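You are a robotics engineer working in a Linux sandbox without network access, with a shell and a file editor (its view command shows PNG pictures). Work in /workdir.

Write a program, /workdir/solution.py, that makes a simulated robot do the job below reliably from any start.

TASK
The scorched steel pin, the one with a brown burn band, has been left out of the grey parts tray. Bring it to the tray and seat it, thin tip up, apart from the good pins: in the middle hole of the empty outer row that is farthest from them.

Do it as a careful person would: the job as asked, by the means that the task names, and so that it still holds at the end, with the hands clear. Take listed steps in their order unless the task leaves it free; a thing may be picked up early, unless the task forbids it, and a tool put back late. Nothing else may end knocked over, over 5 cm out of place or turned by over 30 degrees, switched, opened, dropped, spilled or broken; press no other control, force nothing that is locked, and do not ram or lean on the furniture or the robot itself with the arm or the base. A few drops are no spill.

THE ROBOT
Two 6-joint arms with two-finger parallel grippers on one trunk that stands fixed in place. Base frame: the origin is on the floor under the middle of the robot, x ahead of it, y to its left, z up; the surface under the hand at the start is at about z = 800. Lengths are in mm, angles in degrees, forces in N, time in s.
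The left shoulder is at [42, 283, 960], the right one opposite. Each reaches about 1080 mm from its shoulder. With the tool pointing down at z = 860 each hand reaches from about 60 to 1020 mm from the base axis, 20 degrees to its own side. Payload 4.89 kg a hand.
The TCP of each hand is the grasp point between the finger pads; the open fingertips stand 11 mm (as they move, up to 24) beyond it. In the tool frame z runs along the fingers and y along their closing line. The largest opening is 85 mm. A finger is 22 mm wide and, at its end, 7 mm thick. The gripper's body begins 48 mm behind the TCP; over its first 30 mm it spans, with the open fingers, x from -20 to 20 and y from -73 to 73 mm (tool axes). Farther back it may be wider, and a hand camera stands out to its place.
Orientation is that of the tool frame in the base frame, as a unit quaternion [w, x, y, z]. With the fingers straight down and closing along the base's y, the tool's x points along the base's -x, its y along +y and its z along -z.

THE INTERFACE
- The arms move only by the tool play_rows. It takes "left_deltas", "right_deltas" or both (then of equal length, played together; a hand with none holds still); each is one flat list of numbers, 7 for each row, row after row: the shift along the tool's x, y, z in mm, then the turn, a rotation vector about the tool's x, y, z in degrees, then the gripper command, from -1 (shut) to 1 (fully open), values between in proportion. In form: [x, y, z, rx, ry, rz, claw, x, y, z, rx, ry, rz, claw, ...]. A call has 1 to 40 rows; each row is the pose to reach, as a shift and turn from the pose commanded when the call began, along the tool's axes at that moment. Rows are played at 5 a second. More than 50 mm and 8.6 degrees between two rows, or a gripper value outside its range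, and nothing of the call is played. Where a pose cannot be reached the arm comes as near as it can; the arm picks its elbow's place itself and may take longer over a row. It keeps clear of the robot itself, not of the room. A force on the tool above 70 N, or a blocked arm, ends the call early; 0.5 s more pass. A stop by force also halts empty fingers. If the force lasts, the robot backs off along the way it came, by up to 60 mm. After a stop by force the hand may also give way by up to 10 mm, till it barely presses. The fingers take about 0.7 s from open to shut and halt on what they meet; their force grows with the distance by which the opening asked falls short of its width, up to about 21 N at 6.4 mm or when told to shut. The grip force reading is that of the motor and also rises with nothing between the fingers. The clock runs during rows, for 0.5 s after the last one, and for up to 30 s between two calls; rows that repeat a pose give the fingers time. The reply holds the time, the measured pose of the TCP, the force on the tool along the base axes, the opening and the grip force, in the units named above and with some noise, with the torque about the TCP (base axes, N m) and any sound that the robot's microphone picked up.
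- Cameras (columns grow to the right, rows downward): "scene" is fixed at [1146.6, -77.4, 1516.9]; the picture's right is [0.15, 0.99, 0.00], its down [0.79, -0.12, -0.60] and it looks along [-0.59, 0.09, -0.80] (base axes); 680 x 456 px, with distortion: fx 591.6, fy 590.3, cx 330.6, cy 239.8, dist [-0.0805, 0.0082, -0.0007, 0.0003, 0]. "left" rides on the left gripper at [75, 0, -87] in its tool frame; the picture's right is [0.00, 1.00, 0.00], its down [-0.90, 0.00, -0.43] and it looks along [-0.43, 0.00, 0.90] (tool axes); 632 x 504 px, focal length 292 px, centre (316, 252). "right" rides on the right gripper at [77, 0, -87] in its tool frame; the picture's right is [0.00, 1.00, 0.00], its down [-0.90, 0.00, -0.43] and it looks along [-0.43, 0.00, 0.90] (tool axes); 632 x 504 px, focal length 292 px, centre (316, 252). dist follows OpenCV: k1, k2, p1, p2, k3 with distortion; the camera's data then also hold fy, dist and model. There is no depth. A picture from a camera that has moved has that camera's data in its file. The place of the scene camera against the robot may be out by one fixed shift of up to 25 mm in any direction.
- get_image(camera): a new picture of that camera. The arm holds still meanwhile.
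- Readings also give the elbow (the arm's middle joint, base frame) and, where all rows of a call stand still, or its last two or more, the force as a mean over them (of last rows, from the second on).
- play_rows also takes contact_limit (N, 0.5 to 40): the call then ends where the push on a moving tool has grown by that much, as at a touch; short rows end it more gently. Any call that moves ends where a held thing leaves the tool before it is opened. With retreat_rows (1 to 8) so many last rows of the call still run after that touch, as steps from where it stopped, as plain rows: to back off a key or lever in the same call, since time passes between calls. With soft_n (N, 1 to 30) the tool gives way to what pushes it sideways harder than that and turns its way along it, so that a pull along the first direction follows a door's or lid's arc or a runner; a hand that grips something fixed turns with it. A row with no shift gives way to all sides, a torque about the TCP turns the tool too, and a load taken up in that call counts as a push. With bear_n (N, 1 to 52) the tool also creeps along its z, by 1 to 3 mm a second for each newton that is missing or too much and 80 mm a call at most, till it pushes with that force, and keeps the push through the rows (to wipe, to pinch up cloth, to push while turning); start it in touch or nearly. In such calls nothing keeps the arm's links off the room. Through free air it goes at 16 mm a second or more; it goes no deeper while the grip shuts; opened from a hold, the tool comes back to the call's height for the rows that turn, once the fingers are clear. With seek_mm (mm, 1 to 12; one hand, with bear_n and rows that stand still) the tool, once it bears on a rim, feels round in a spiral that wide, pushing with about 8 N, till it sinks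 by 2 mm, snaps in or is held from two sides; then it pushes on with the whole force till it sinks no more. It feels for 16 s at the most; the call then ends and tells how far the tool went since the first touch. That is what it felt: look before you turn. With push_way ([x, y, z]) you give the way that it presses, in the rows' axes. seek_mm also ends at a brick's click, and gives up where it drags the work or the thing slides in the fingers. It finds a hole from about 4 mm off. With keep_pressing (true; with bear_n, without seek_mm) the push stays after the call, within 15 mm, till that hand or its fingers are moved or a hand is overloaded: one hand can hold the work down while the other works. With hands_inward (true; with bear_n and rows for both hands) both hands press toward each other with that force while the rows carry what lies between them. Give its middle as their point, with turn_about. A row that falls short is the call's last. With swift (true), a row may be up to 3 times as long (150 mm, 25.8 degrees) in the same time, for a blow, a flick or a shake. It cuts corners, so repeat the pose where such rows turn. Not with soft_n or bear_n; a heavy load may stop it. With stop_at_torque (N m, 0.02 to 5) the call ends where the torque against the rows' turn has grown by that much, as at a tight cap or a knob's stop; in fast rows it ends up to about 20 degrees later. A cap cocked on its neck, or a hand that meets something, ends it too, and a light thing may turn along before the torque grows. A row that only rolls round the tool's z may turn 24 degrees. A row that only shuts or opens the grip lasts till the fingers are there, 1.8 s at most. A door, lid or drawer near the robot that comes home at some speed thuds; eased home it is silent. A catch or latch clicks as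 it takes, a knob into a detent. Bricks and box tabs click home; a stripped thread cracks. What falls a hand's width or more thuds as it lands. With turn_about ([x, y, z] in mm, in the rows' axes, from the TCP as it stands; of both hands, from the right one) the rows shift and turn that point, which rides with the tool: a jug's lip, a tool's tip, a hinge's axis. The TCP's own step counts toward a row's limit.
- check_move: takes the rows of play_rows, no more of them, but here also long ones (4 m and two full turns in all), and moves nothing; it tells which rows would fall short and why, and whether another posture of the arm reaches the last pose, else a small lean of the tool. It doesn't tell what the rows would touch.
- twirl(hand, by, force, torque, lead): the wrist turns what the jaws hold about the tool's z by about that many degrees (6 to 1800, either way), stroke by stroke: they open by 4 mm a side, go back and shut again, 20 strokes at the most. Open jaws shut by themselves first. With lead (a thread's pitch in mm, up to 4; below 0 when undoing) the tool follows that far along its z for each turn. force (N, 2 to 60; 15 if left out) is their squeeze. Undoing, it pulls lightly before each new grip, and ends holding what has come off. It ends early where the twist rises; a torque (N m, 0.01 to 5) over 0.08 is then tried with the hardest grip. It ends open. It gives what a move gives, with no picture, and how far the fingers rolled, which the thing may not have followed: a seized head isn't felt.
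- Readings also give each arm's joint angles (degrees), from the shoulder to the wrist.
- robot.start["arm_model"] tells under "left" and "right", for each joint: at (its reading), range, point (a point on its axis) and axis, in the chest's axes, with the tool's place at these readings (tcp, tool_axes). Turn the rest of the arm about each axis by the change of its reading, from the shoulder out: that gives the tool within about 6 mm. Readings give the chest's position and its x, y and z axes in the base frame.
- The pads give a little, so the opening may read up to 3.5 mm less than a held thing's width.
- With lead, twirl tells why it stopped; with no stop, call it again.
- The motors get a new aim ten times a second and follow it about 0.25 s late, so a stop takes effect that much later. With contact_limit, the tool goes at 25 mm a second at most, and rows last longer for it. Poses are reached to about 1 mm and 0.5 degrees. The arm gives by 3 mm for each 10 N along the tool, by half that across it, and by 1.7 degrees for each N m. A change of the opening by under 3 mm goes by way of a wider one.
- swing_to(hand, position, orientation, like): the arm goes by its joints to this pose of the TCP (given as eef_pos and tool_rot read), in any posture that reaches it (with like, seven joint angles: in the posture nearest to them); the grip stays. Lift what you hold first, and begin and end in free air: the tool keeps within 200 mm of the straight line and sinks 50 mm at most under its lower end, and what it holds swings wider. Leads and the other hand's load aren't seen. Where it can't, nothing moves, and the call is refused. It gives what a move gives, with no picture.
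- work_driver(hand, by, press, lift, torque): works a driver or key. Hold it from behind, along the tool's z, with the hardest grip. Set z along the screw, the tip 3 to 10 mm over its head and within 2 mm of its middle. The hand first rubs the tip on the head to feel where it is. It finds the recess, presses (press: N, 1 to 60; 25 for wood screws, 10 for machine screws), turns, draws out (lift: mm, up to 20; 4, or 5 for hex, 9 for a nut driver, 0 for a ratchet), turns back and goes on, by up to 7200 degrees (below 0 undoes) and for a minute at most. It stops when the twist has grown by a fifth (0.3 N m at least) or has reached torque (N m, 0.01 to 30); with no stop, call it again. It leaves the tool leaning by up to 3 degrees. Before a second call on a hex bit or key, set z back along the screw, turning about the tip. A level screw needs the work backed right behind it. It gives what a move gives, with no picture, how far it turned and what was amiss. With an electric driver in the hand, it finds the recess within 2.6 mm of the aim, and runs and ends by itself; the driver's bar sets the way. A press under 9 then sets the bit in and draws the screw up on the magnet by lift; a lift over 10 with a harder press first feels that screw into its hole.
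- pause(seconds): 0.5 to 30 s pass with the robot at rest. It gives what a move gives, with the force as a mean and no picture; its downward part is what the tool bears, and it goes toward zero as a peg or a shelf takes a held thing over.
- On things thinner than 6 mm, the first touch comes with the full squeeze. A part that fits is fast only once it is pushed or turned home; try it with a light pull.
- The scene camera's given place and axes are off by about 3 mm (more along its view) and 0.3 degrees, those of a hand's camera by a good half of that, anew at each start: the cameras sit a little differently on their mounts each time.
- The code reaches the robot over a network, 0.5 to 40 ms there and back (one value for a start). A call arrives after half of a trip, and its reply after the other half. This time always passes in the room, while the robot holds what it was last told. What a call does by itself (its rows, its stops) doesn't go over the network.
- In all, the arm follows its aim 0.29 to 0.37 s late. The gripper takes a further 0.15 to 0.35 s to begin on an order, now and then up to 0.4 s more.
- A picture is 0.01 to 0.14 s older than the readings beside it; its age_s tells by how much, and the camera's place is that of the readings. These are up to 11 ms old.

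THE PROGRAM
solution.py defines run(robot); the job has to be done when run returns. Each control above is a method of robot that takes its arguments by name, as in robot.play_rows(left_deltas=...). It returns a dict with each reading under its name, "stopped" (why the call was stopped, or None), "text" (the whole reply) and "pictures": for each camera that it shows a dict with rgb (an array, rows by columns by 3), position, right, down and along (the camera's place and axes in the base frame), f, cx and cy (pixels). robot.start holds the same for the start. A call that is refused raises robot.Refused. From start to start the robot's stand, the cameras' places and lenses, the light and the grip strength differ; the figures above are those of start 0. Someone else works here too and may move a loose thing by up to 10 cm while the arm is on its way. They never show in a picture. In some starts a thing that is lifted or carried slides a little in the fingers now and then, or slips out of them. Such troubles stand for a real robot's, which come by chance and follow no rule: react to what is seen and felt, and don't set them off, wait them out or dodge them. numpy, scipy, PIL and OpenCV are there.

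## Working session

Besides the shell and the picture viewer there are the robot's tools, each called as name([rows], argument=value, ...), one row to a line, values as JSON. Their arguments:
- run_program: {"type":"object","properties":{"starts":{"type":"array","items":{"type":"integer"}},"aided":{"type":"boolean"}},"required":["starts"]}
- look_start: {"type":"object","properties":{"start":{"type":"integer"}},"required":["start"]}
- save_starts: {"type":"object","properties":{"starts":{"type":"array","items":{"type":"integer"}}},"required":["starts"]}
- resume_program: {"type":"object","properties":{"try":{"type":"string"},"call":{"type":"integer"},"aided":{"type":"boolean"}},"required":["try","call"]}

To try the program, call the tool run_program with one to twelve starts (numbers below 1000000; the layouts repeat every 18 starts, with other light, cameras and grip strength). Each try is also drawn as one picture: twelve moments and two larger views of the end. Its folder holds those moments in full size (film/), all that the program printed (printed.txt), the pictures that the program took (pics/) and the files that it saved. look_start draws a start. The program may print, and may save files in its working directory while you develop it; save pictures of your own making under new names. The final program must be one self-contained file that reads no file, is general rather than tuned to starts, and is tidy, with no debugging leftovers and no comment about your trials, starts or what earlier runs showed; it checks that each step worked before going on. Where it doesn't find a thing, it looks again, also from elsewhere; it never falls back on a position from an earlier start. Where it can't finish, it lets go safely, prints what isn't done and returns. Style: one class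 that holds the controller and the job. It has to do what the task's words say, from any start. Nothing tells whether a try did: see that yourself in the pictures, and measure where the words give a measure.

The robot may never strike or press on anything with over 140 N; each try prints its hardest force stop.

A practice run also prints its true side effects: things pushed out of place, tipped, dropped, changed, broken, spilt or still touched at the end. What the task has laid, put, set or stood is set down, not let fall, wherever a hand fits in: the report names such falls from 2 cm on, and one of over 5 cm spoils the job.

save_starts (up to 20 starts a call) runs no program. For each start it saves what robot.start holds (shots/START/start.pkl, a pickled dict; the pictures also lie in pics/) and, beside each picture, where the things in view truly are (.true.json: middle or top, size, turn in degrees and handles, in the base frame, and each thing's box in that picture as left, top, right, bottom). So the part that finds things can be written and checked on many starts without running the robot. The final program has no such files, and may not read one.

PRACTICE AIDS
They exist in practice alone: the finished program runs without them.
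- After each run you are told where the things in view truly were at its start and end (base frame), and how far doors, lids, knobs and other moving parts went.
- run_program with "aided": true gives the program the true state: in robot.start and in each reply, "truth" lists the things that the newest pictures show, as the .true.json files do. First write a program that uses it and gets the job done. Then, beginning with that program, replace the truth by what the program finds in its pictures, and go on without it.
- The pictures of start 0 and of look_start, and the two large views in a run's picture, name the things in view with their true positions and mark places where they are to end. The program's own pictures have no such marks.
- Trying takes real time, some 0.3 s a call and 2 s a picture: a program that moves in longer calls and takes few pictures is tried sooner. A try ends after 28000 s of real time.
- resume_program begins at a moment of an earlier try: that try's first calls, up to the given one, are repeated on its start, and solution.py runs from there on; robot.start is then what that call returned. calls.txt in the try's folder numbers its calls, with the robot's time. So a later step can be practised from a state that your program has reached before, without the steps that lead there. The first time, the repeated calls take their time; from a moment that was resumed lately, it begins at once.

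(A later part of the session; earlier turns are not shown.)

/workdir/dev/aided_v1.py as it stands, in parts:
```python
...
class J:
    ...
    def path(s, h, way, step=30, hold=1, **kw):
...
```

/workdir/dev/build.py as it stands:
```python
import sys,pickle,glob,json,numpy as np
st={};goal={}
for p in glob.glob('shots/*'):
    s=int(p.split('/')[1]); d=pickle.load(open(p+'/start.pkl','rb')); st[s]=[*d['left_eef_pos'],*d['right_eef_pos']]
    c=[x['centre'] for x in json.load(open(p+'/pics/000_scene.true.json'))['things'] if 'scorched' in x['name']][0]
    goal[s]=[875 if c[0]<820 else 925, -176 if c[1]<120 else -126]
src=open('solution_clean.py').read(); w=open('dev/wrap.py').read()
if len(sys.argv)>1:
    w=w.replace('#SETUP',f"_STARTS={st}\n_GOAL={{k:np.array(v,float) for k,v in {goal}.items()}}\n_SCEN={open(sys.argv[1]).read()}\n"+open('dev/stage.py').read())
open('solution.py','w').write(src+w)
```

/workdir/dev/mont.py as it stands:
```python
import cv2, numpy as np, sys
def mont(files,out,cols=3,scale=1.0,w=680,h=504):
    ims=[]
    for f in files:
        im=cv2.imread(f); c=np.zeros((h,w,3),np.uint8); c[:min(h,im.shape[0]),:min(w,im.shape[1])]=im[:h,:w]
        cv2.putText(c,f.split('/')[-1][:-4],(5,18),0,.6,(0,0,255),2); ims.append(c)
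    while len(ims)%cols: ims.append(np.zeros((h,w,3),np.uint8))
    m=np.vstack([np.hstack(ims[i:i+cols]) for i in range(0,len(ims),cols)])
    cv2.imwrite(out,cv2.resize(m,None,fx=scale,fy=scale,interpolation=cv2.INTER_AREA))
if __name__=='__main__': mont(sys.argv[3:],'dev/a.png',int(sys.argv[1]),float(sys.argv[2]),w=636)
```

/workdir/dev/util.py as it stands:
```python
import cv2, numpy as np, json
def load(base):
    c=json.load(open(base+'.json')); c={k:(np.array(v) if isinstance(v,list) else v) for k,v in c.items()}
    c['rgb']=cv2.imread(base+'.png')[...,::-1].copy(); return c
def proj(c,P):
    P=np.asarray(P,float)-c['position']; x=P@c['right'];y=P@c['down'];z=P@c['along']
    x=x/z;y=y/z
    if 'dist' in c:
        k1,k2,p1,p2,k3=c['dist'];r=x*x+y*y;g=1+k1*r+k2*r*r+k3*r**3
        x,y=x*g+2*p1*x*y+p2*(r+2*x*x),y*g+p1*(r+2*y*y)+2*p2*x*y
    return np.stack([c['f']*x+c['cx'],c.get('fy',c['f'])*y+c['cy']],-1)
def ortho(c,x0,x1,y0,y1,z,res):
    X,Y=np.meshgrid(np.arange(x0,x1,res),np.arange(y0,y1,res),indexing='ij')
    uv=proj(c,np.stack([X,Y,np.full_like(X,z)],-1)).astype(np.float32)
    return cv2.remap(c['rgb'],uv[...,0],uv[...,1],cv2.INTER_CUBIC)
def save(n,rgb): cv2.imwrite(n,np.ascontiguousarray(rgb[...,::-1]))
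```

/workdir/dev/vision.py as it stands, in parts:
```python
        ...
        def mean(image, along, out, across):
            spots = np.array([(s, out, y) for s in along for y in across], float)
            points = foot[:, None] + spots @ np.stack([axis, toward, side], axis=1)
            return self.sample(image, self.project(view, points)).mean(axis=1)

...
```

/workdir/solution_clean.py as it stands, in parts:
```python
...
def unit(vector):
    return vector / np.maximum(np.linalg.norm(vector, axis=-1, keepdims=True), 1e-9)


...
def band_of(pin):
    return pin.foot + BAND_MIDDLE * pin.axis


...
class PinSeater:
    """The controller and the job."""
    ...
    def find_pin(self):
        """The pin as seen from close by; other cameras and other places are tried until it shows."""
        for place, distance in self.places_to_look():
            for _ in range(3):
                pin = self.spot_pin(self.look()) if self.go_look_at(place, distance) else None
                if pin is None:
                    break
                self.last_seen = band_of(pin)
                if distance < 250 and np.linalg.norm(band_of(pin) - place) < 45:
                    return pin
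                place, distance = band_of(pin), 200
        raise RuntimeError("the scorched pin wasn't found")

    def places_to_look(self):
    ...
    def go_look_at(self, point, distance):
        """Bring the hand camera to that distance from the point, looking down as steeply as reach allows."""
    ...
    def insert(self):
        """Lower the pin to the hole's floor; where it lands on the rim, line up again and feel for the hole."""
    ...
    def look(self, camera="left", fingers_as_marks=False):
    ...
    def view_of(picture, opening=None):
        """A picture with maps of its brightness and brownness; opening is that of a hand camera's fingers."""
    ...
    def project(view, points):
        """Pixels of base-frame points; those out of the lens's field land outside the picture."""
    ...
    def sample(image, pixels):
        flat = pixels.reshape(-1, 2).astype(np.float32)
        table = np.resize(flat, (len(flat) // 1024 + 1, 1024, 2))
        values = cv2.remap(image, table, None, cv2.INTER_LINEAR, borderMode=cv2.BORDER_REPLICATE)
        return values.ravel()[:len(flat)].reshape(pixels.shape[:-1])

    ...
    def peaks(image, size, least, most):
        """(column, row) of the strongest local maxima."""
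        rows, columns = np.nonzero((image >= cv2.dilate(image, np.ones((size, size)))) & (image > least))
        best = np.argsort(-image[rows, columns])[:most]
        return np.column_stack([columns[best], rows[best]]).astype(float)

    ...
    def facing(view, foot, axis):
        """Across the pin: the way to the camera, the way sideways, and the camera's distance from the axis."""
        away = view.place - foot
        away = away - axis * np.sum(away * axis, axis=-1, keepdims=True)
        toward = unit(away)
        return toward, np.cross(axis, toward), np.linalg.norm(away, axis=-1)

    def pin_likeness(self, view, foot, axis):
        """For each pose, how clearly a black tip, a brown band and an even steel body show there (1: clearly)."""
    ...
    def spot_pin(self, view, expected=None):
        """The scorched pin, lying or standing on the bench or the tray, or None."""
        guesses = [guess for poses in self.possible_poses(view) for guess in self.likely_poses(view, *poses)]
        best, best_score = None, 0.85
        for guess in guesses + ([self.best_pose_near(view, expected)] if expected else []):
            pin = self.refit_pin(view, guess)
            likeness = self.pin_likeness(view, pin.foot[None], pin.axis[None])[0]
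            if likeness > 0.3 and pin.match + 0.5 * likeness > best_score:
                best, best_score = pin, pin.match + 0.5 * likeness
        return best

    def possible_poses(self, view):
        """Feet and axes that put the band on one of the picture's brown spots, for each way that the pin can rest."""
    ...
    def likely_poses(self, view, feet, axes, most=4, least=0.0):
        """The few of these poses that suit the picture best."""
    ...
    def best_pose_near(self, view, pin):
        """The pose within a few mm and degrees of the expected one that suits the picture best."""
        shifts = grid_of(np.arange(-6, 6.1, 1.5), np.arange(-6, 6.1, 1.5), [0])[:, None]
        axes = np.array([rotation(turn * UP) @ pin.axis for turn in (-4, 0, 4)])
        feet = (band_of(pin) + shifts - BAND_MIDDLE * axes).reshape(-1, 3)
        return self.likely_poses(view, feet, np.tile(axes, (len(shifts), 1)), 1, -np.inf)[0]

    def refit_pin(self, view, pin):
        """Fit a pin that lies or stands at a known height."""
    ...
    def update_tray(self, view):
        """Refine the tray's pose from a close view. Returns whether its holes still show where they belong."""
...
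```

View /workdir/dev/a.png

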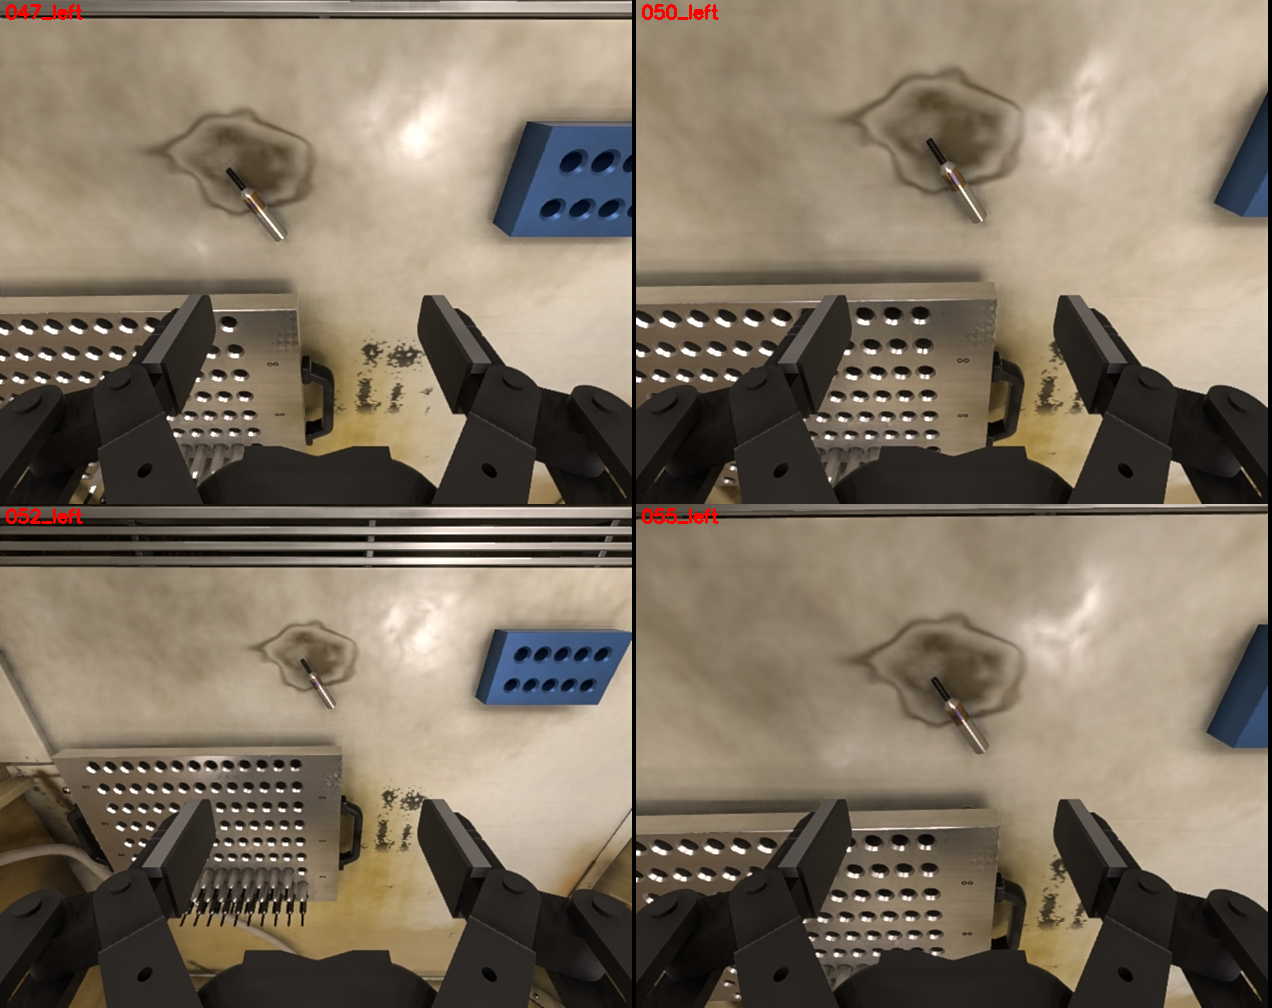

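```bash
cd /workdir && cat dev/t_spot.py; cat > dev/t_323.py <<'E'
import sys,json,pickle,numpy as np,cv2
sys.path.insert(0,'.')
from types import SimpleNamespace as NS
import solution_clean as S
from PIL import Image
class R: Refused=KeyError; start=pickle.load(open('shots/2/start.pkl','rb'))
P=S.PinSeater(R); P.tray=NS(origin=np.array([924,-125.5,838.5]),yaw=1.0,first_filled_row=6)
def load(p):
    d=json.load(open(p.replace('.png','.json'))); d['rgb']=np.array(Image.open(p).convert('RGB')); return d
for n in ('047','050','052','055'):
    d=load(f'runs/015_start323/pics/{n}_left.png'); v=P.view_of(d,85.)
    pin=NS(foot=np.array([862.3,39.1,806.]),axis=S.unit(np.array([-.84,-.54,0])),standing=False)
    g=P.refit_pin(v,P.best_pose_near(v,pin))
    foot,axis=g.foot[None],g.axis[None]
    toward, side, _ = P.facing(v, foot, axis)
    def patch(image, along, out=5, across=(-3, 0, 3)):
        spots = np.array([(s, out, y) for s in along for y in across], float)
        points = foot[:, None] + spots @ np.stack([axis, toward, side], axis=1)
        return P.sample(image, P.project(v, points)).reshape(len(foot), len(along), -1)
    strips=lambda *w: patch(*w).mean(axis=2)
    tip, shoulder, band, body = (53, 57, 61), (44.5,), (31.5, 35, 38.5), (17, 21, 25)
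    dark, brown = strips(v.tone, tip, 0, (0,)), strips(v.brown, band)
    cues = np.array([
        (strips(v.tone, tip, 0, (-4.5, 4.5)) - dark).mean(axis=1) / 1.6 + 0.5,
        (strips(v.tone, body).min(axis=1) - dark.max(axis=1)) / 0.6,
        (brown.mean(axis=1) - strips(v.brown, body).max(axis=1)) / 0.22,
        (brown - strips(v.brown, band, 0, (-9, 9))).mean(axis=1) / 0.25,
        (brown - strips(v.brown, shoulder, 4, (-1.5, 0, 1.5))).mean(axis=1) / 0.25])
    print(n,g.foot.round(1),round(float(g.match),2),P.pin_likeness(v,foot,axis).round(2),cues.ravel().round(2),'spot',P.spot_pin(v) is not None)
    px=P.project(v,S.band_of(g))
    for size,most in ((2,30),(5,25),(9,10)):
        im=cv2.GaussianBlur(v.brown,(0,0),size)-cv2.GaussianBlur(v.brown,(0,0),3*size)
        b=P.peaks(im,4*size+1,0.04,1000); dd=np.linalg.norm(b-px,axis=1); i=np.argmin(dd); print('   size',size,'rank',i,'dist',dd[i].round(1),'val',im[int(b[i,1]),int(b[i,0])].round(2))
E
python3 dev/t_323.py
```

```text
import os; os.environ['OMP_NUM_THREADS']='1'; os.environ['OPENBLAS_NUM_THREADS']='1'
import sys,pickle,numpy as np,cv2,collections
cv2.setNumThreads(1)
sys.path[:0]=['dev','.']
from util import load
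import solution_clean as S
from solution_clean import *
from types import SimpleNamespace as NS
from multiprocessing import Pool
D=pickle.load(open('shots/0/start.pkl','rb')); P=S.PinSeater(NS(start=D,Refused=KeyError))
def job(it):
    P.tray=NS(origin=it['goal'],yaw=1.0,first_filled_row=6)
    v=P.view_of(load(it['p']),it['w']); it['p'].endswith('left') and P.update_tray(v); pin=P.spot_pin(v); t=it['true']
    vis=False
    if t is not None:
        ax=UP if t[2]<45 else heading(t[1]-90.)
        px=P.project(v,t[0]+np.outer([-32,0,32],ax)); vis=P.in_sight(v,px).all()
    if pin is None: return 'miss' if vis else 'none'
    if t is None: return 'FALSE'
    mid=pin.foot+32.5*pin.axis
    d=np.linalg.norm(np.cross(mid-t[0],unit(t[0]-v.place))); far=np.linalg.norm(t[0]-v.place)
    if d>8+far/60 or abs(pin.axis@ax)<0.96: return 'FALSE'
    return 'ok' if abs(mid[2]-t[0][2])<6 else 'level'
if __name__=='__main__':
    I=pickle.load(open('dev/set.pkl','rb')); R=Pool(2).map(job,I,4)
    by=collections.defaultdict(collections.Counter)
    for it,r in zip(I,R): by[it['p'].split('/')[1]][r]+=1
    for k,c in by.items(): print(k,dict(c))
    print(collections.Counter(R)); print([it['p'][5:].replace('/pics','')+':'+r for it,r in zip(I,R) if r in('FALSE','level')])
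    pickle.dump(R,open('dev/res.pkl','wb'))
047 [860.9  39.7 806. ] 0.84 [0.94] [0.99 2.34 1.38 0.9  1.24] spot True
   size 2 rank 0 dist 4.9 val 0.28
   size 5 rank 13 dist 2.9 val 0.14
   size 9 rank 6 dist 31.1 val 0.09
050 [861.1  39.6 806. ] 0.81 [0.66] [0.9  2.03 0.86 0.61 0.97] spot False
   size 2 rank 0 dist 7.4 val 0.27
   size 5 rank 18 dist 8.0 val 0.07
   size 9 rank 8 dist 30.3 val 0.09
052 [860.3  39.8 806. ] 0.78 [0.23] [0.96 1.99 0.45 0.18 0.59] spot False
   size 2 rank 286 dist 4.8 val 0.07
   size 5 rank 33 dist 17.0 val 0.09
   size 9 rank 14 dist 24.9 val 0.11
055 [861.2  39.6 806. ] 0.85 [0.69] [0.75 1.64 0.85 0.69 1.11] spot True
   size 2 rank 0 dist 5.6 val 0.27
   size 5 rank 16 dist 6.1 val 0.09
   size 9 rank 6 dist 31.7 val 0.1
```

```bash
cd /workdir && cat >> dev/t_323.py <<'E'
import time
d=load('runs/015_start323/pics/050_left.png'); v=P.view_of(d,85.)
t=time.time()
for poses in P.possible_poses(v):
    print(len(poses[0]))
    for g in P.likely_poses(v,*poses):
        a=P.refit_pin(v,g); h=P.best_pose_near(v,g); b=P.refit_pin(v,h)
        L=lambda p:P.pin_likeness(v,p.foot[None],p.axis[None])[0].round(2)
        print('  ',g.foot.round(0),g.axis.round(2),L(g),'|',a.foot.round(0),round(float(a.match),2),L(a),'|',b.foot.round(0),round(float(b.match),2),L(b))
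print(time.time()-t)
E
python3 dev/t_323.py | tail -22; nproc
```

```text
   [1050.   32.  806.] [0.09 1.   0.  ] 0.59 | [1051.   31.  806.] 0.35 0.29 | [1053.   31.  806.] 0.36 0.3
261
   [974.  71. 800.] [0. 0. 1.] 0.08 | [971.  71. 800.] 0.28 -0.04 | [971.  71. 800.] 0.28 -0.04
   [971.  69. 800.] [0. 0. 1.] 0.05 | [969.  71. 800.] 0.29 -0.11 | [971.  71. 800.] 0.27 -0.03
   [971.  66. 800.] [0. 0. 1.] 0.07 | [968.  64. 800.] 0.12 -0.01 | [971.  71. 800.] 0.27 -0.02
   [969.  66. 800.] [0. 0. 1.] 0.02 | [965.  64. 800.] 0.12 -0.25 | [971.  72. 800.] 0.27 -0.02
5832
   [980.  25. 844.] [0.5  0.87 0.  ] 0.56 | [980.  25. 845.] 0.27 0.37 | [980.  25. 845.] 0.27 0.37
   [982.  25. 844.] [0.5  0.87 0.  ] 0.55 | [980.  25. 844.] 0.28 0.4 | [980.  25. 845.] 0.27 0.37
   [981.  25. 844.] [0.5  0.87 0.  ] 0.56 | [980.  25. 844.] 0.28 0.41 | [972.  27. 844.] 0.3 0.33
   [977.  27. 844.] [0.57 0.82 0.  ] 0.54 | [980.  26. 844.] 0.28 0.41 | [980.  25. 845.] 0.28 0.38
99
   [963.  52. 838.] [0. 0. 1.] 0.03 | [963.  51. 838.] 0.27 -0.6 | [963.  51. 838.] 0.27 -0.6
   [926.  57. 838.] [0. 0. 1.] 0.2 | [923.  56. 838.] 0.2 0.05 | [924.  55. 839.] 0.2 0.13
   [926.  55. 838.] [0. 0. 1.] 0.1 | [929.  55. 839.] 0.17 0.02 | [923.  55. 838.] 0.21 0.02
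   [928.  55. 838.] [0. 0. 1.] 0.09 | [930.  55. 839.] 0.2 -0.07 | [924.  56. 838.] 0.2 0.15
54
486
   [ 925. -187.  829.] [-0.07  0.14  0.99] 0.01 | [ 926. -186.  829.] 0.23 -0.03 | [ 925. -186.  828.] 0.22 -0.04
1014
   [ 924. -105.  834.] [-0.13  0.33  0.94] 0.09 | [ 927. -107.  835.] 0.3 -0.16 | [ 927. -108.  834.] 0.35 -0.14
2.7917816638946533
2
```

```bash
cd /workdir && python3 dev/t_323.py | tail -28 | head -8
```

```text
   size 5 rank 16 dist 6.1 val 0.09
   size 9 rank 6 dist 31.7 val 0.1
18792
   [862.  36. 806.] [-0.87 -0.5   0.  ] 0.46 | [864.  35. 806.] 0.71 0.19 | [861.  40. 806.] 0.81 0.66
   [1052.   32.  806.] [0.09 1.   0.  ] 0.6 | [1052.   31.  806.] 0.35 0.3 | [1053.   31.  806.] 0.36 0.31
   [1056.   32.  806.] [0. 1. 0.] 0.6 | [1053.   31.  806.] 0.36 0.31 | [1052.   31.  806.] 0.35 0.3
   [1050.   32.  806.] [0.09 1.   0.  ] 0.59 | [1051.   31.  806.] 0.35 0.29 | [1053.   31.  806.] 0.36 0.3
261
```

```bash
cd /workdir && cp dev/res.pkl dev/res_old.pkl && python3 - <<'E'
p='solution_clean.py'
s=open(p).read()
def rep(a,b):
    global s
    assert s.count(a)==1,(a,s.count(a))
    s=s.replace(a,b)
rep('''        for guess in guesses + ([self.best_pose_near(view, expected)] if expected else []):
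            pin = self.refit_pin(view, guess)
''','''        for guess in guesses + ([expected] if expected else []):
            pin = self.refit_pin(view, self.best_pose_near(view, guess))
''')
rep('''        for place, distance in self.places_to_look():
            for _ in range(3):
                pin = self.spot_pin(self.look()) if self.go_look_at(place, distance) else None
''','''        for place, distance in self.places_to_look():
            pin = None
            for _ in range(3):
                pin = self.spot_pin(self.look(), pin) if self.go_look_at(place, distance) else None
''')
open(p,'w').write(s)
E
time python3 dev/t_spot.py | tail -3; python3 - <<'E'
import pickle,collections
a,b=(pickle.load(open(f'/workdir/dev/{n}.pkl','rb')) for n in('res_old','res'))
print(collections.Counter(a)); print(collections.Counter((x,y) for x,y in zip(a,b) if x!=y))
E
```

```text
012_start218 {'none': 2, 'ok': 37, 'miss': 4}
Counter({'ok': 312, 'none': 42, 'miss': 21, 'level': 4, 'FALSE': 2})
['010_start202/037_left:FALSE', '010_start209/049_left:level', '011_start201/065_scene:level', '011_start201/103_left:FALSE', '011_start201/130_scene:level', '011_start204/109_left:level']
Counter({'ok': 312, 'none': 42, 'miss': 22, 'FALSE': 3, 'level': 2})
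Counter({('ok', 'level'): 2, ('FALSE', 'ok'): 1, ('miss', 'ok'): 1})
real	4m59.395s
user	9m16.808s
sys	0m21.868s
```

```bash
cd /workdir && cat > dev/t_lv.py <<'E'
import sys; sys.path[:0]=['dev','.']
from t_spot import *
I=pickle.load(open('dev/set.pkl','rb'))
for it in I:
    if any(k in it['p'].replace('/pics','') for k in sys.argv[1:]):
        P.tray=NS(origin=it['goal'],yaw=1.0,first_filled_row=6)
        v=P.view_of(load(it['p']),it['w']); it['p'].endswith('left') and P.update_tray(v)
        print(it['p'],it['true'],v.place.round(0))
        L=lambda p:P.pin_likeness(v,p.foot[None],p.axis[None])[0].round(2)
        for poses in P.possible_poses(v):
            for g in P.likely_poses(v,*poses):
                a=P.refit_pin(v,g); b=P.refit_pin(v,P.best_pose_near(v,g))
                if max(a.match+.5*L(a),b.match+.5*L(b))>.75: print('  ',a.foot.round(0),a.axis.round(2),round(float(a.match),2),L(a),'|',b.foot.round(0),b.axis.round(2),round(float(b.match),2),L(b))
E
python3 dev/t_lv.py 010_start209/049_left 011_start204/109_left; python3 dev/mont.py 2 1 runs/010_start209/pics/049_left.png runs/011_start204/pics/109_left.png
```

```text
runs/010_start209/pics/049_left (array([ 957., -106.,  855.]), 33.0, 0.0) [905. -33. 986.]
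   [940. -81. 846.] [ 0.58 -0.82  0.  ] 0.54 0.67 | [940. -81. 846.] [ 0.58 -0.82  0.  ] 0.54 0.67
   [940. -81. 846.] [ 0.58 -0.82  0.  ] 0.54 0.68 | [940. -81. 846.] [ 0.57 -0.82  0.  ] 0.55 0.65
   [940. -81. 846.] [ 0.57 -0.82  0.  ] 0.54 0.65 | [940. -81. 846.] [ 0.58 -0.82  0.  ] 0.54 0.67
   [939. -82. 846.] [ 0.61 -0.79  0.  ] 0.53 0.75 | [940. -81. 846.] [ 0.59 -0.81  0.  ] 0.55 0.69
   [952. -97. 840.] [ 0.   -0.01  1.  ] 0.64 0.84 | [952. -97. 840.] [ 0.   -0.01  1.  ] 0.64 0.84
   [952. -97. 840.] [ 0.   -0.01  1.  ] 0.64 0.84 | [952. -97. 840.] [ 0. -0.  1.] 0.64 0.84
   [951. -98. 840.] [0.01 0.   1.  ] 0.66 0.84 | [952. -97. 840.] [ 0.   -0.01  1.  ] 0.64 0.84
   [951. -97. 840.] [ 0. -0.  1.] 0.65 0.84 | [952. -97. 840.] [ 0.   -0.01  1.  ] 0.64 0.84
   [ 958. -107.  824.] [-0.01  0.01  1.  ] 0.74 0.86 | [ 958. -107.  824.] [-0.01  0.01  1.  ] 0.74 0.86
   [ 956. -104.  824.] [ 0.07 -0.08  0.99] 0.63 0.86 | [ 956. -104.  824.] [ 0.05 -0.07  1.  ] 0.7 0.56
   [ 958. -109.  824.] [-0.01  0.05  1.  ] 0.71 0.88 | [ 958. -109.  824.] [-0.01  0.06  1.  ] 0.71 0.88
   [ 959. -106.  830.] [-0.07  0.07  1.  ] 0.72 0.88 | [ 959. -106.  830.] [-0.07  0.06  1.  ] 0.73 0.87
   [ 959. -109.  830.] [-0.08  0.12  0.99] 0.74 0.79 | [ 959. -109.  830.] [-0.07  0.13  0.99] 0.72 0.77
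   [ 956. -106.  830.] [-0.02  0.07  1.  ] 0.68 0.85 | [ 956. -107.  830.] [-0.02  0.07  1.  ] 0.68 0.85
   [ 957. -107.  835.] [-0.08  0.14  0.99] 0.73 0.87 | [ 957. -107.  835.] [-0.08  0.14  0.99] 0.74 0.87
runs/011_start204/pics/109_left (array([ 875., -127.,  855.]), 41.0, 0.0) [ 830.  -37. 1018.]
   [861. -93. 846.] [ 0.44 -0.9   0.  ] 0.54 0.49 | [857. -95. 846.] [ 0.51 -0.86  0.  ] 0.56 0.47
   [857. -95. 846.] [ 0.51 -0.86  0.  ] 0.57 0.46 | [861. -93. 846.] [ 0.44 -0.9   0.  ] 0.55 0.49
   [861. -93. 846.] [ 0.44 -0.9   0.  ] 0.54 0.49 | [861. -93. 846.] [ 0.44 -0.9   0.  ] 0.55 0.49
   [ 871. -115.  840.] [-0.    0.01  1.  ] 0.58 0.81 | [ 871. -115.  840.] [-0.    0.01  1.  ] 0.58 0.81
   [ 871. -115.  840.] [-0.  0.  1.] 0.59 0.81 | [ 871. -115.  840.] [-0.    0.01  1.  ] 0.58 0.81
   [ 871. -116.  840.] [0.   0.01 1.  ] 0.58 0.81 | [ 871. -115.  840.] [-0.01 -0.    1.  ] 0.56 0.8
   [ 871. -115.  840.] [-0.01 -0.    1.  ] 0.55 0.8 | [ 871. -115.  840.] [-0.01  0.    1.  ] 0.58 0.8
   [ 876. -124.  824.] [-0.01 -0.    1.  ] 0.76 0.64 | [ 876. -124.  824.] [-0.01  0.    1.  ] 0.76 0.65
   [ 876. -121.  824.] [-0.   -0.06  1.  ] 0.74 0.34 | [ 876. -121.  824.] [-0.01 -0.06  1.  ] 0.74 0.32
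   [ 877. -124.  830.] [-0.06  0.08  0.99] 0.73 0.83 | [ 876. -125.  830.] [-0.06  0.08  0.99] 0.74 0.83
   [ 876. -126.  830.] [-0.06  0.11  0.99] 0.74 0.64 | [ 876. -126.  830.] [-0.06  0.12  0.99] 0.74 0.61
   [ 876. -123.  835.] [-0.07  0.12  0.99] 0.75 0.69 | [ 876. -123.  835.] [-0.07  0.12  0.99] 0.75 0.71
```

View /workdir/dev/a.png

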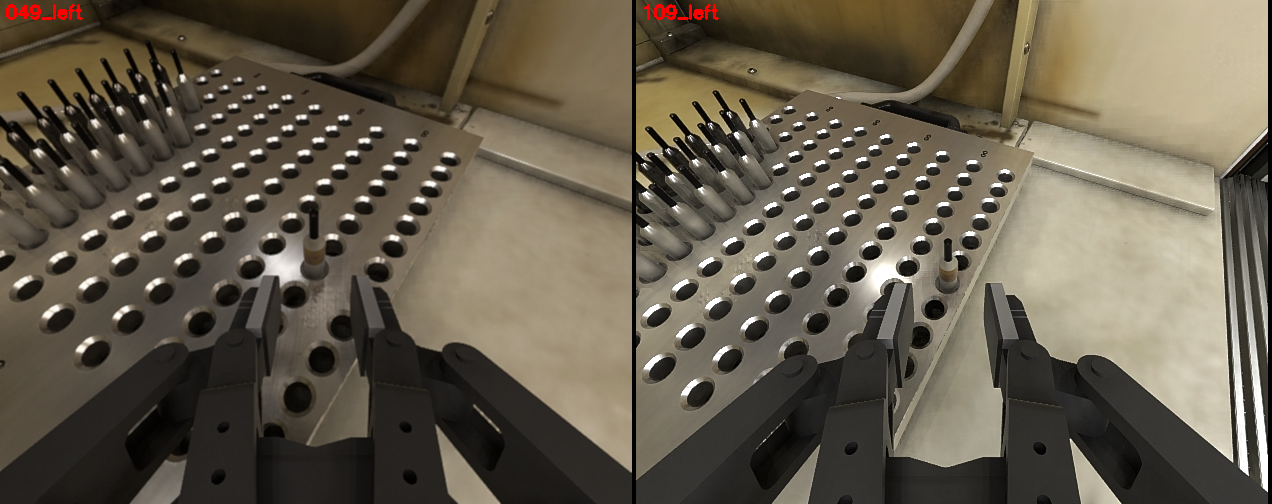

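```bash
cd /workdir && python3 - <<'E'
p='solution_clean.py'
s=open(p).read()
def rep(a,b):
    global s
    assert s.count(a)==1,(a,s.count(a))
    s=s.replace(a,b)
rep('''            if likeness > 0.3 and pin.match + 0.5 * likeness > best_score:
                best, best_score = pin, pin.match + 0.5 * likeness
''','''            cocked = np.linalg.norm(pin.axis[:2]) if pin.standing else 0.0
            score = pin.match + 0.5 * likeness - 0.3 * cocked
            if likeness > 0.3 and score > best_score:
                best, best_score = pin, score
''')
open(p,'w').write(s)
E
time python3 dev/t_spot.py | tail -2; python3 - <<'E'
import pickle,collections
a,b=(pickle.load(open(f'/workdir/dev/{n}.pkl','rb')) for n in('res_old','res'))
print(collections.Counter((x,y) for x,y in zip(a,b) if x!=y))
E
python3 dev/t_323.py | grep spot; cat dev/scen1.txt; cat dev/stage.py
```

```text
Counter({'ok': 313, 'none': 42, 'miss': 21, 'level': 3, 'FALSE': 2})
['010_start202/037_left:FALSE', '011_start201/065_scene:level', '011_start201/103_left:FALSE', '011_start201/130_scene:level', '011_start204/109_left:level']
Counter({('FALSE', 'ok'): 1, ('ok', 'level'): 1, ('miss', 'ok'): 1})
047 [860.9  39.7 806. ] 0.84 [0.94] [0.99 2.34 1.38 0.9  1.24] spot True
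050 [861.1  39.6 806. ] 0.81 [0.66] [0.9  2.03 0.86 0.61 0.97] spot True
052 [860.3  39.8 806. ] 0.78 [0.23] [0.96 1.99 0.45 0.18 0.59] spot False
055 [861.2  39.6 806. ] 0.85 [0.69] [0.75 1.64 0.85 0.69 1.11] spot True
{200:('R',(0,-72),180,'end'),204:('E',(-14,120),90,'end'),206:('E',(-12,60),0,'across',800.,(35,0),6.),207:('E',(-5,60),180,'across',800.,(35,0),55.7),
201:('G',(15,60),170,'across',839.),210:('stand',None),211:('G',(-215,200),100,'across',806.),
215:('drop','insert',0.8),216:('drop','line_up',0.0),217:('drop','insert',0.5)}# ---- staging of awkward situations (practice only) ----
def _lay(S,xy,yaw,mode,z=800.0,slide=None,along=None):
    off=np.zeros(3) if slide is None else np.array([*slide,0.0])
    def target(axes,foot,axis):
        turned=rotation((yaw-bearing(axes@axis))*UP)@axes
        return np.array([*xy,z+6.0])-turned@(foot+32.5*axis),turned
    def grips(p):
        out=[]
        for g in PinSeater.grips(S,p):
            if (g.width>60)!=(mode=='end') or (along and abs(g.along-along)>1): continue
            pl,tu=target(g.axes,g.axes.T@(p.foot-g.place),g.axes.T@p.axis)
            if S.is_free(pl-off+60*UP,tu,g.opening) and S.is_free(pl+3*UP,tu,g.width+7,margin=-5) and S.is_free(g.place+3*UP,g.axes,g.opening):
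                g.for_seating=True; out.append(g)
        return out
    S.grips=grips
    for _ in range(4):
        try:
            S.pick_up(S.find_pin()); h=S.held
            place,turned=target(h.level_axes,h.foot,h.axis)
            S.travel(place-off+60*UP,turned); break
        except RuntimeError as e: print('staging:',e); S.let_go()
    if slide is not None:
        S.move(place-off+1.5*UP,step=8); S.move(place+1.5*UP,step=5,contact_limit=6)
    else: S.move(place+8*UP,step=8,contact_limit=4)
    S.move(S.pose()[0]-16*UP,step=1,contact_limit=3)
    S.held=None; S.set_opening(h.width+7); S.move(S.pose()[0]+60*UP-off/4,step=6)
def _stand(S,cell):
    pin=S.find_pin(); S.pick_up(pin); S.turn_upright()
    if cell is None:
        S.move(S.pose()[0]-30*UP,step=1.5,contact_limit=3); S.release(); return
    S.check_before_seating(); S.travel(*S.upright_pose(S.tray.origin+14*UP,S.seating_azimuth())); S.line_up(S.seating_azimuth())
    S.move(S.pose()[0]+S.hole_at(S.tray,cell)-S.tray.origin,step=10)
    p,a=S.pose(); S.move(p-8*UP,step=1,contact_limit=5)
    p,a=S.pose(); S.play([(p,a)]*2,bear_n=10,seek_mm=4,push_way=(a.T@-UP).tolist()); S.release()
def _drop(when,delay):
    """Open the fingers in mid-move, once, as a slip would."""
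    f=getattr(PinSeater,when); done=[]
    def g(self,*a,**k):
        if done: return f(self,*a,**k)
        done.append(1); real=self.robot.play_rows; first=[]
        def pr(**kw):
            if not first:
                first.append(1); rows=np.array(kw['left_deltas']).reshape(-1,7); i=int(delay*(len(rows)-1))
                rows[i:,6]=-0.55; rows=np.vstack([rows,[rows[-1]]*5]); rows[-3:,6]=-1
                kw=dict(left_deltas=rows[:40].ravel().tolist())
            return real(**kw)
        self.robot.play_rows=pr
        try: return f(self,*a,**k)
        finally: self.robot.play_rows=real
    setattr(PinSeater,when,g)
def _setup(r):
    key=min(_STARTS,key=lambda s:np.linalg.norm(np.subtract(_STARTS[s],[*r.start['left_eef_pos'],*r.start['right_eef_pos']])))
    sc=_SCEN.get(key)
    if sc is None: return
    print('SCENARIO',sc)
    if sc[0]=='drop': return _drop(*sc[1:])
    S=PinSeater(r); home=S.pose(); S.make_room(); S.find_tray()
    G=_GOAL[key]; R=G+[-110,396]; E=G-[15.5,0]
    if sc[0]=='stand': _stand(S,sc[1])
    else: _lay(S,dict(G=G,R=R,E=E)[sc[0]]+sc[1],*sc[2:])
    S.travel(np.minimum(home[0],[600,230,2000]),home[1],85.0)
    st=dict(S.state); st['arm_model']=r.start['arm_model']; st['chest position']=r.start['chest position']
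    st['pictures']={c:r.get_image(camera=c)['pictures'][c] for c in('scene','right','left')}
    print('STAGED',r.tr,'after call',r.n); r.start=st; _LOG.append('======== staged')
real	5m27.697s
user	9m58.310s
sys	0m23.039s
```

```bash
cd /workdir && python3 dev/build.py dev/scen1.txt && echo built
```

```text
built
```

run_program(starts=[201,204,210,215,216,217], aided=true)

```text
start 201: the program ran to its end; ended at 141 s after 65 calls; force stops 0; side effects: none; picture: runs/016_start201/film.png
truly, at the start (base frame, mm): scorched pin middle [798.0, 150.0, 806.0], turned -90.0 degrees; tray front row centre hole top [875.0, -126.0, 823.0], turned -89.0 degrees; pin rack middle [765.0, 270.0, 812.0], turned -90.0 degrees
truly, at the end (base frame, mm): scorched pin middle [876.0, -127.0, 855.0], turned -75.0 degrees; tray front row centre hole top [875.0, -126.0, 823.0], turned -89.0 degrees; parts tray middle [1002.0, -119.0, 820.0], turned -89.0 degrees; steel pin middle [1065.0, -62.0, 855.0], turned 78.0 degrees; steel pin middle [1065.0, -82.0, 855.0], turned 115.0 degrees; steel pin middle [1065.0, -42.0, 855.0], turned 41.0 degrees; steel pin middle [1066.0, -103.0, 855.0], turned 152.0 degrees; steel pin middle [1064.0, -21.0, 855.0], turned 4.0 degrees; steel pin middle [1066.0, -123.0, 855.0], turned -171.0 degrees; steel pin middle [1067.0, -143.0, 855.0], turned -134.0 degrees; steel pin middle [1097.0, -61.0, 855.0], turned 68.0 degrees; steel pin middle [1097.0, -82.0, 855.0], turned 105.0 degrees; steel pin middle [1098.0, -102.0, 855.0], turned 142.0 degrees; steel pin middle [1098.0, -122.0, 855.0], turned 179.0 degrees; steel pin middle [1098.0, -143.0, 855.0], turned -144.0 degrees; pin rack middle [765.0, 270.0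, 812.0], turned -90.0 degrees
SCENARIO ('G', (15, 60), 170, 'across', 839.0)
staging: the pin is no longer where it was seen
STAGED TRUE [891.0, -66.0, 846.0] 79.0 90 after call 36
The scorched pin is seated, tip up, in the middle of the outer row.

start 204: the program ran to its end; ended at 143 s after 68 calls; force stops 0; side effects: none; picture: runs/016_start204/film.png
truly, at the start (base frame, mm): scorched pin middle [798.0, 150.0, 806.0], turned -90.0 degrees; tray front row centre hole top [875.0, -126.0, 823.0], turned -89.0 degrees; pin rack middle [765.0, 270.0, 812.0], turned -90.0 degrees
truly, at the end (base frame, mm): scorched pin middle [876.0, -127.0, 855.0], turned 12.0 degrees; tray front row centre hole top [875.0, -126.0, 823.0], turned -89.0 degrees; parts tray middle [1002.0, -119.0, 820.0], turned -89.0 degrees; steel pin middle [1065.0, -62.0, 855.0], turned 78.0 degrees; steel pin middle [1065.0, -82.0, 855.0], turned 115.0 degrees; steel pin middle [1065.0, -42.0, 855.0], turned 41.0 degrees; steel pin middle [1066.0, -103.0, 855.0], turned 152.0 degrees; steel pin middle [1064.0, -21.0, 855.0], turned 4.0 degrees; steel pin middle [1066.0, -123.0, 855.0], turned -171.0 degrees; steel pin middle [1067.0, -143.0, 855.0], turned -134.0 degrees; steel pin middle [1097.0, -61.0, 855.0], turned 68.0 degrees; steel pin middle [1097.0, -82.0, 855.0], turned 105.0 degrees; steel pin middle [1097.0, -41.0, 855.0], turned 31.0 degrees; steel pin middle [1098.0, -102.0, 855.0], turned 142.0 degrees; steel pin middle [1096.0, -21.0, 855.0], turned -6.0 degrees; steel pin middle [1098.0, -122.0, 855.0], turned 179.0 degrees
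SCENARIO ('E', (-14, 120), 90, 'end')
STAGED TRUE [844.0, -7.0, 806.0] 180.0 90 after call 24
The scorched pin is seated, tip up, in the middle of the outer row.

start 210: the program ran to its end; ended at 106 s after 52 calls; force stops 0; side effects: none; picture: runs/016_start210/film.png
truly, at the start (base frame, mm): scorched pin middle [798.0, 150.0, 806.0], turned -90.0 degrees; tray front row centre hole top [875.0, -126.0, 823.0], turned -89.0 degrees; pin rack middle [765.0, 270.0, 812.0], turned -90.0 degrees
truly, at the end (base frame, mm): scorched pin middle [875.0, -127.0, 855.0], turned 17.0 degrees; tray front row centre hole top [875.0, -126.0, 823.0], turned -89.0 degrees; parts tray middle [1002.0, -119.0, 820.0], turned -89.0 degrees; steel pin middle [1065.0, -62.0, 855.0], turned 78.0 degrees; steel pin middle [1065.0, -82.0, 855.0], turned 115.0 degrees; steel pin middle [1065.0, -42.0, 855.0], turned 41.0 degrees; steel pin middle [1066.0, -103.0, 855.0], turned 152.0 degrees; steel pin middle [1064.0, -21.0, 855.0], turned 4.0 degrees; steel pin middle [1066.0, -123.0, 855.0], turned -171.0 degrees; steel pin middle [1067.0, -143.0, 855.0], turned -134.0 degrees; steel pin middle [1097.0, -61.0, 855.0], turned 68.0 degrees; steel pin middle [1097.0, -82.0, 855.0], turned 105.0 degrees; steel pin middle [1098.0, -102.0, 855.0], turned 142.0 degrees; steel pin middle [1096.0, -21.0, 855.0], turned -6.0 degrees; steel pin middle [1098.0, -122.0, 855.0], turned 179.0 degrees; steel pin middle [1096.0, 0.0, 855.0], turned -43.0 degrees
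SCENARIO ('stand', None)
STAGED TRUE [770.0, -68.0, 832.0] 25.0 0 after call 25
The scorched pin is seated, tip up, in the middle of the outer row.

start 215: the program ran to its end; ended at 657 s after 150 calls; force stops 0; side effects: none; picture: runs/016_start215/film.png
truly, at the start (base frame, mm): scorched pin middle [848.0, 150.0, 806.0], turned -90.0 degrees; tray front row centre hole top [925.0, -126.0, 823.0], turned -89.0 degrees; pin rack middle [815.0, 270.0, 812.0], turned -90.0 degrees
truly, at the end (base frame, mm): scorched pin middle [953.0, -125.0, 846.0], turned 103.0 degrees; tray front row centre hole top [925.0, -126.0, 823.0], turned -89.0 degrees; parts tray middle [1052.0, -119.0, 820.0], turned -89.0 degrees; steel pin middle [1116.0, -103.0, 855.0], turned 152.0 degrees; steel pin middle [1115.0, -82.0, 855.0], turned 115.0 degrees; steel pin middle [1116.0, -123.0, 855.0], turned -171.0 degrees; steel pin middle [1115.0, -62.0, 855.0], turned 78.0 degrees; steel pin middle [1117.0, -143.0, 855.0], turned -134.0 degrees; steel pin middle [1115.0, -42.0, 855.0], turned 41.0 degrees; steel pin middle [1114.0, -21.0, 855.0], turned 4.0 degrees; pin rack middle [815.0, 270.0, 812.0], turned -90.0 degrees; steel pin middle [1148.0, -102.0, 855.0], turned 142.0 degrees; steel pin middle [1147.0, -82.0, 855.0], turned 105.0 degrees; steel pin middle [1148.0, -122.0, 855.0], turned 179.0 degrees; steel pin middle [1147.0, -61.0, 855.0], turned 68.0 degrees; steel pin middle [1148.0, -143.0, 855.0], turned -144.0 degrees
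SCENARIO ('drop', 'insert', 0.8)
Setback: the pin doesn't show between the fingers
Setback: the pin slipped out of the fingers
Setback: the hand has no room to grip the pin where it lies
Setback: the hand has no room to grip the pin where it lies
Setback: the hand has no room to grip the pin where it lies
Setback: the hand has no room to grip the pin where it lies
Setback: the hand has no room to grip the pin where it lies
Setback: the hand has no room to grip the pin where it lies
Setback: the hand has no room to grip the pin where it lies
Setback: the hand has no room to grip the pin where it lies
Setback: the hand has no room to grip the pin where it lies
Setback: the hand has no room to grip the pin where it lies
Setback: the hand has no room to grip the pin where it lies
Setback: the hand has no room to grip the pin where it lies
Setback: the hand has no room to grip the pin where it lies
Setback: the hand has no room to grip the pin where it lies
Setback: the hand has no room to grip the pin where it lies
Setback: the hand has no room to grip the pin where it lies
Setback: the hand has no room to grip the pin where it lies
Setback: the hand has no room to grip the pin where it lies
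Setback: the hand has no room to grip the pin where it lies
Setback: the hand has no room to grip the pin where it lies
Setback: the hand has no room to grip the pin where it lies
Setback: the hand has no room to grip the pin where it lies
Setback: the hand has no room to grip the pin where it lies
Setback: the hand has no room to grip the pin where it lies
Setback: the hand has no room to grip the pin where it lies
Setback: the hand has no room to grip the pin where it lies
Setback: the hand has no room to grip the pin where it lies
Setback: the hand has no room to grip the pin where it lies
Not done: the scorched pin is not seated in the tray.

start 216: the program ran to its end; ended at 54 s after 26 calls; force stops 0; side effects: none; picture: runs/016_start216/film.png
truly, at the start (base frame, mm): scorched pin middle [798.0, 150.0, 806.0], turned -90.0 degrees; tray front row centre hole top [875.0, -126.0, 823.0], turned -89.0 degrees; pin rack middle [765.0, 270.0, 812.0], turned -90.0 degrees
truly, at the end (base frame, mm): scorched pin middle [875.0, -126.0, 855.0], turned 27.0 degrees; tray front row centre hole top [875.0, -126.0, 823.0], turned -89.0 degrees; parts tray middle [1002.0, -119.0, 820.0], turned -89.0 degrees; steel pin middle [1065.0, -62.0, 855.0], turned 78.0 degrees; steel pin middle [1065.0, -82.0, 855.0], turned 115.0 degrees; steel pin middle [1065.0, -42.0, 855.0], turned 41.0 degrees; steel pin middle [1066.0, -103.0, 855.0], turned 152.0 degrees; steel pin middle [1064.0, -21.0, 855.0], turned 4.0 degrees; steel pin middle [1066.0, -123.0, 855.0], turned -171.0 degrees; steel pin middle [1067.0, -143.0, 855.0], turned -134.0 degrees; steel pin middle [1097.0, -61.0, 855.0], turned 68.0 degrees; steel pin middle [1097.0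, -82.0, 855.0], turned 105.0 degrees; steel pin middle [1097.0, -41.0, 855.0], turned 31.0 degrees; steel pin middle [1098.0, -102.0, 855.0], turned 142.0 degrees; steel pin middle [1096.0, -21.0, 855.0], turned -6.0 degrees; steel pin middle [1098.0, -122.0, 855.0], turned 179.0 degrees
SCENARIO ('drop', 'line_up', 0.0)
The scorched pin is seated, tip up, in the middle of the outer row.

start 217: the program ran to its end; ended at 171 s after 66 calls; force stops 0; side effects: none; picture: runs/016_start217/film.png
truly, at the start (base frame, mm): scorched pin middle [848.0, 100.0, 806.0], turned -90.0 degrees; tray front row centre hole top [925.0, -176.0, 823.0], turned -89.0 degrees; pin rack middle [815.0, 220.0, 812.0], turned -90.0 degrees
truly, at the end (base frame, mm): scorched pin middle [925.0, -177.0, 855.0], turned -79.0 degrees; tray front row centre hole top [925.0, -176.0, 823.0], turned -89.0 degrees; parts tray middle [1052.0, -169.0, 820.0], turned -89.0 degrees; pin rack middle [815.0, 220.0, 812.0], turned -90.0 degrees; steel pin middle [1115.0, -112.0, 855.0], turned 78.0 degrees; steel pin middle [1115.0, -132.0, 855.0], turned 115.0 degrees; steel pin middle [1115.0, -92.0, 855.0], turned 41.0 degrees; steel pin middle [1116.0, -153.0, 855.0], turned 152.0 degrees; steel pin middle [1114.0, -71.0, 855.0], turned 4.0 degrees; steel pin middle [1116.0, -173.0, 855.0], turned -171.0 degrees; steel pin middle [1116.0, -193.0, 855.0], turned -134.0 degrees; steel pin middle [1147.0, -111.0, 855.0], turned 68.0 degrees; steel pin middle [1147.0, -132.0, 855.0], turned 105.0 degrees; steel pin middle [1148.0, -152.0, 855.0], turned 142.0 degrees; steel pin middle [1148.0, -172.0, 855.0], turned 179.0 degrees; steel pin middle [1146.0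, -50.0, 855.0], turned -43.0 degrees
SCENARIO ('drop', 'insert', 0.5)
Setback: the pin slipped out of the fingers
Setback: the hand has no room to grip the pin where it lies
The scorched pin is seated, tip up, in the middle of the outer row.
```

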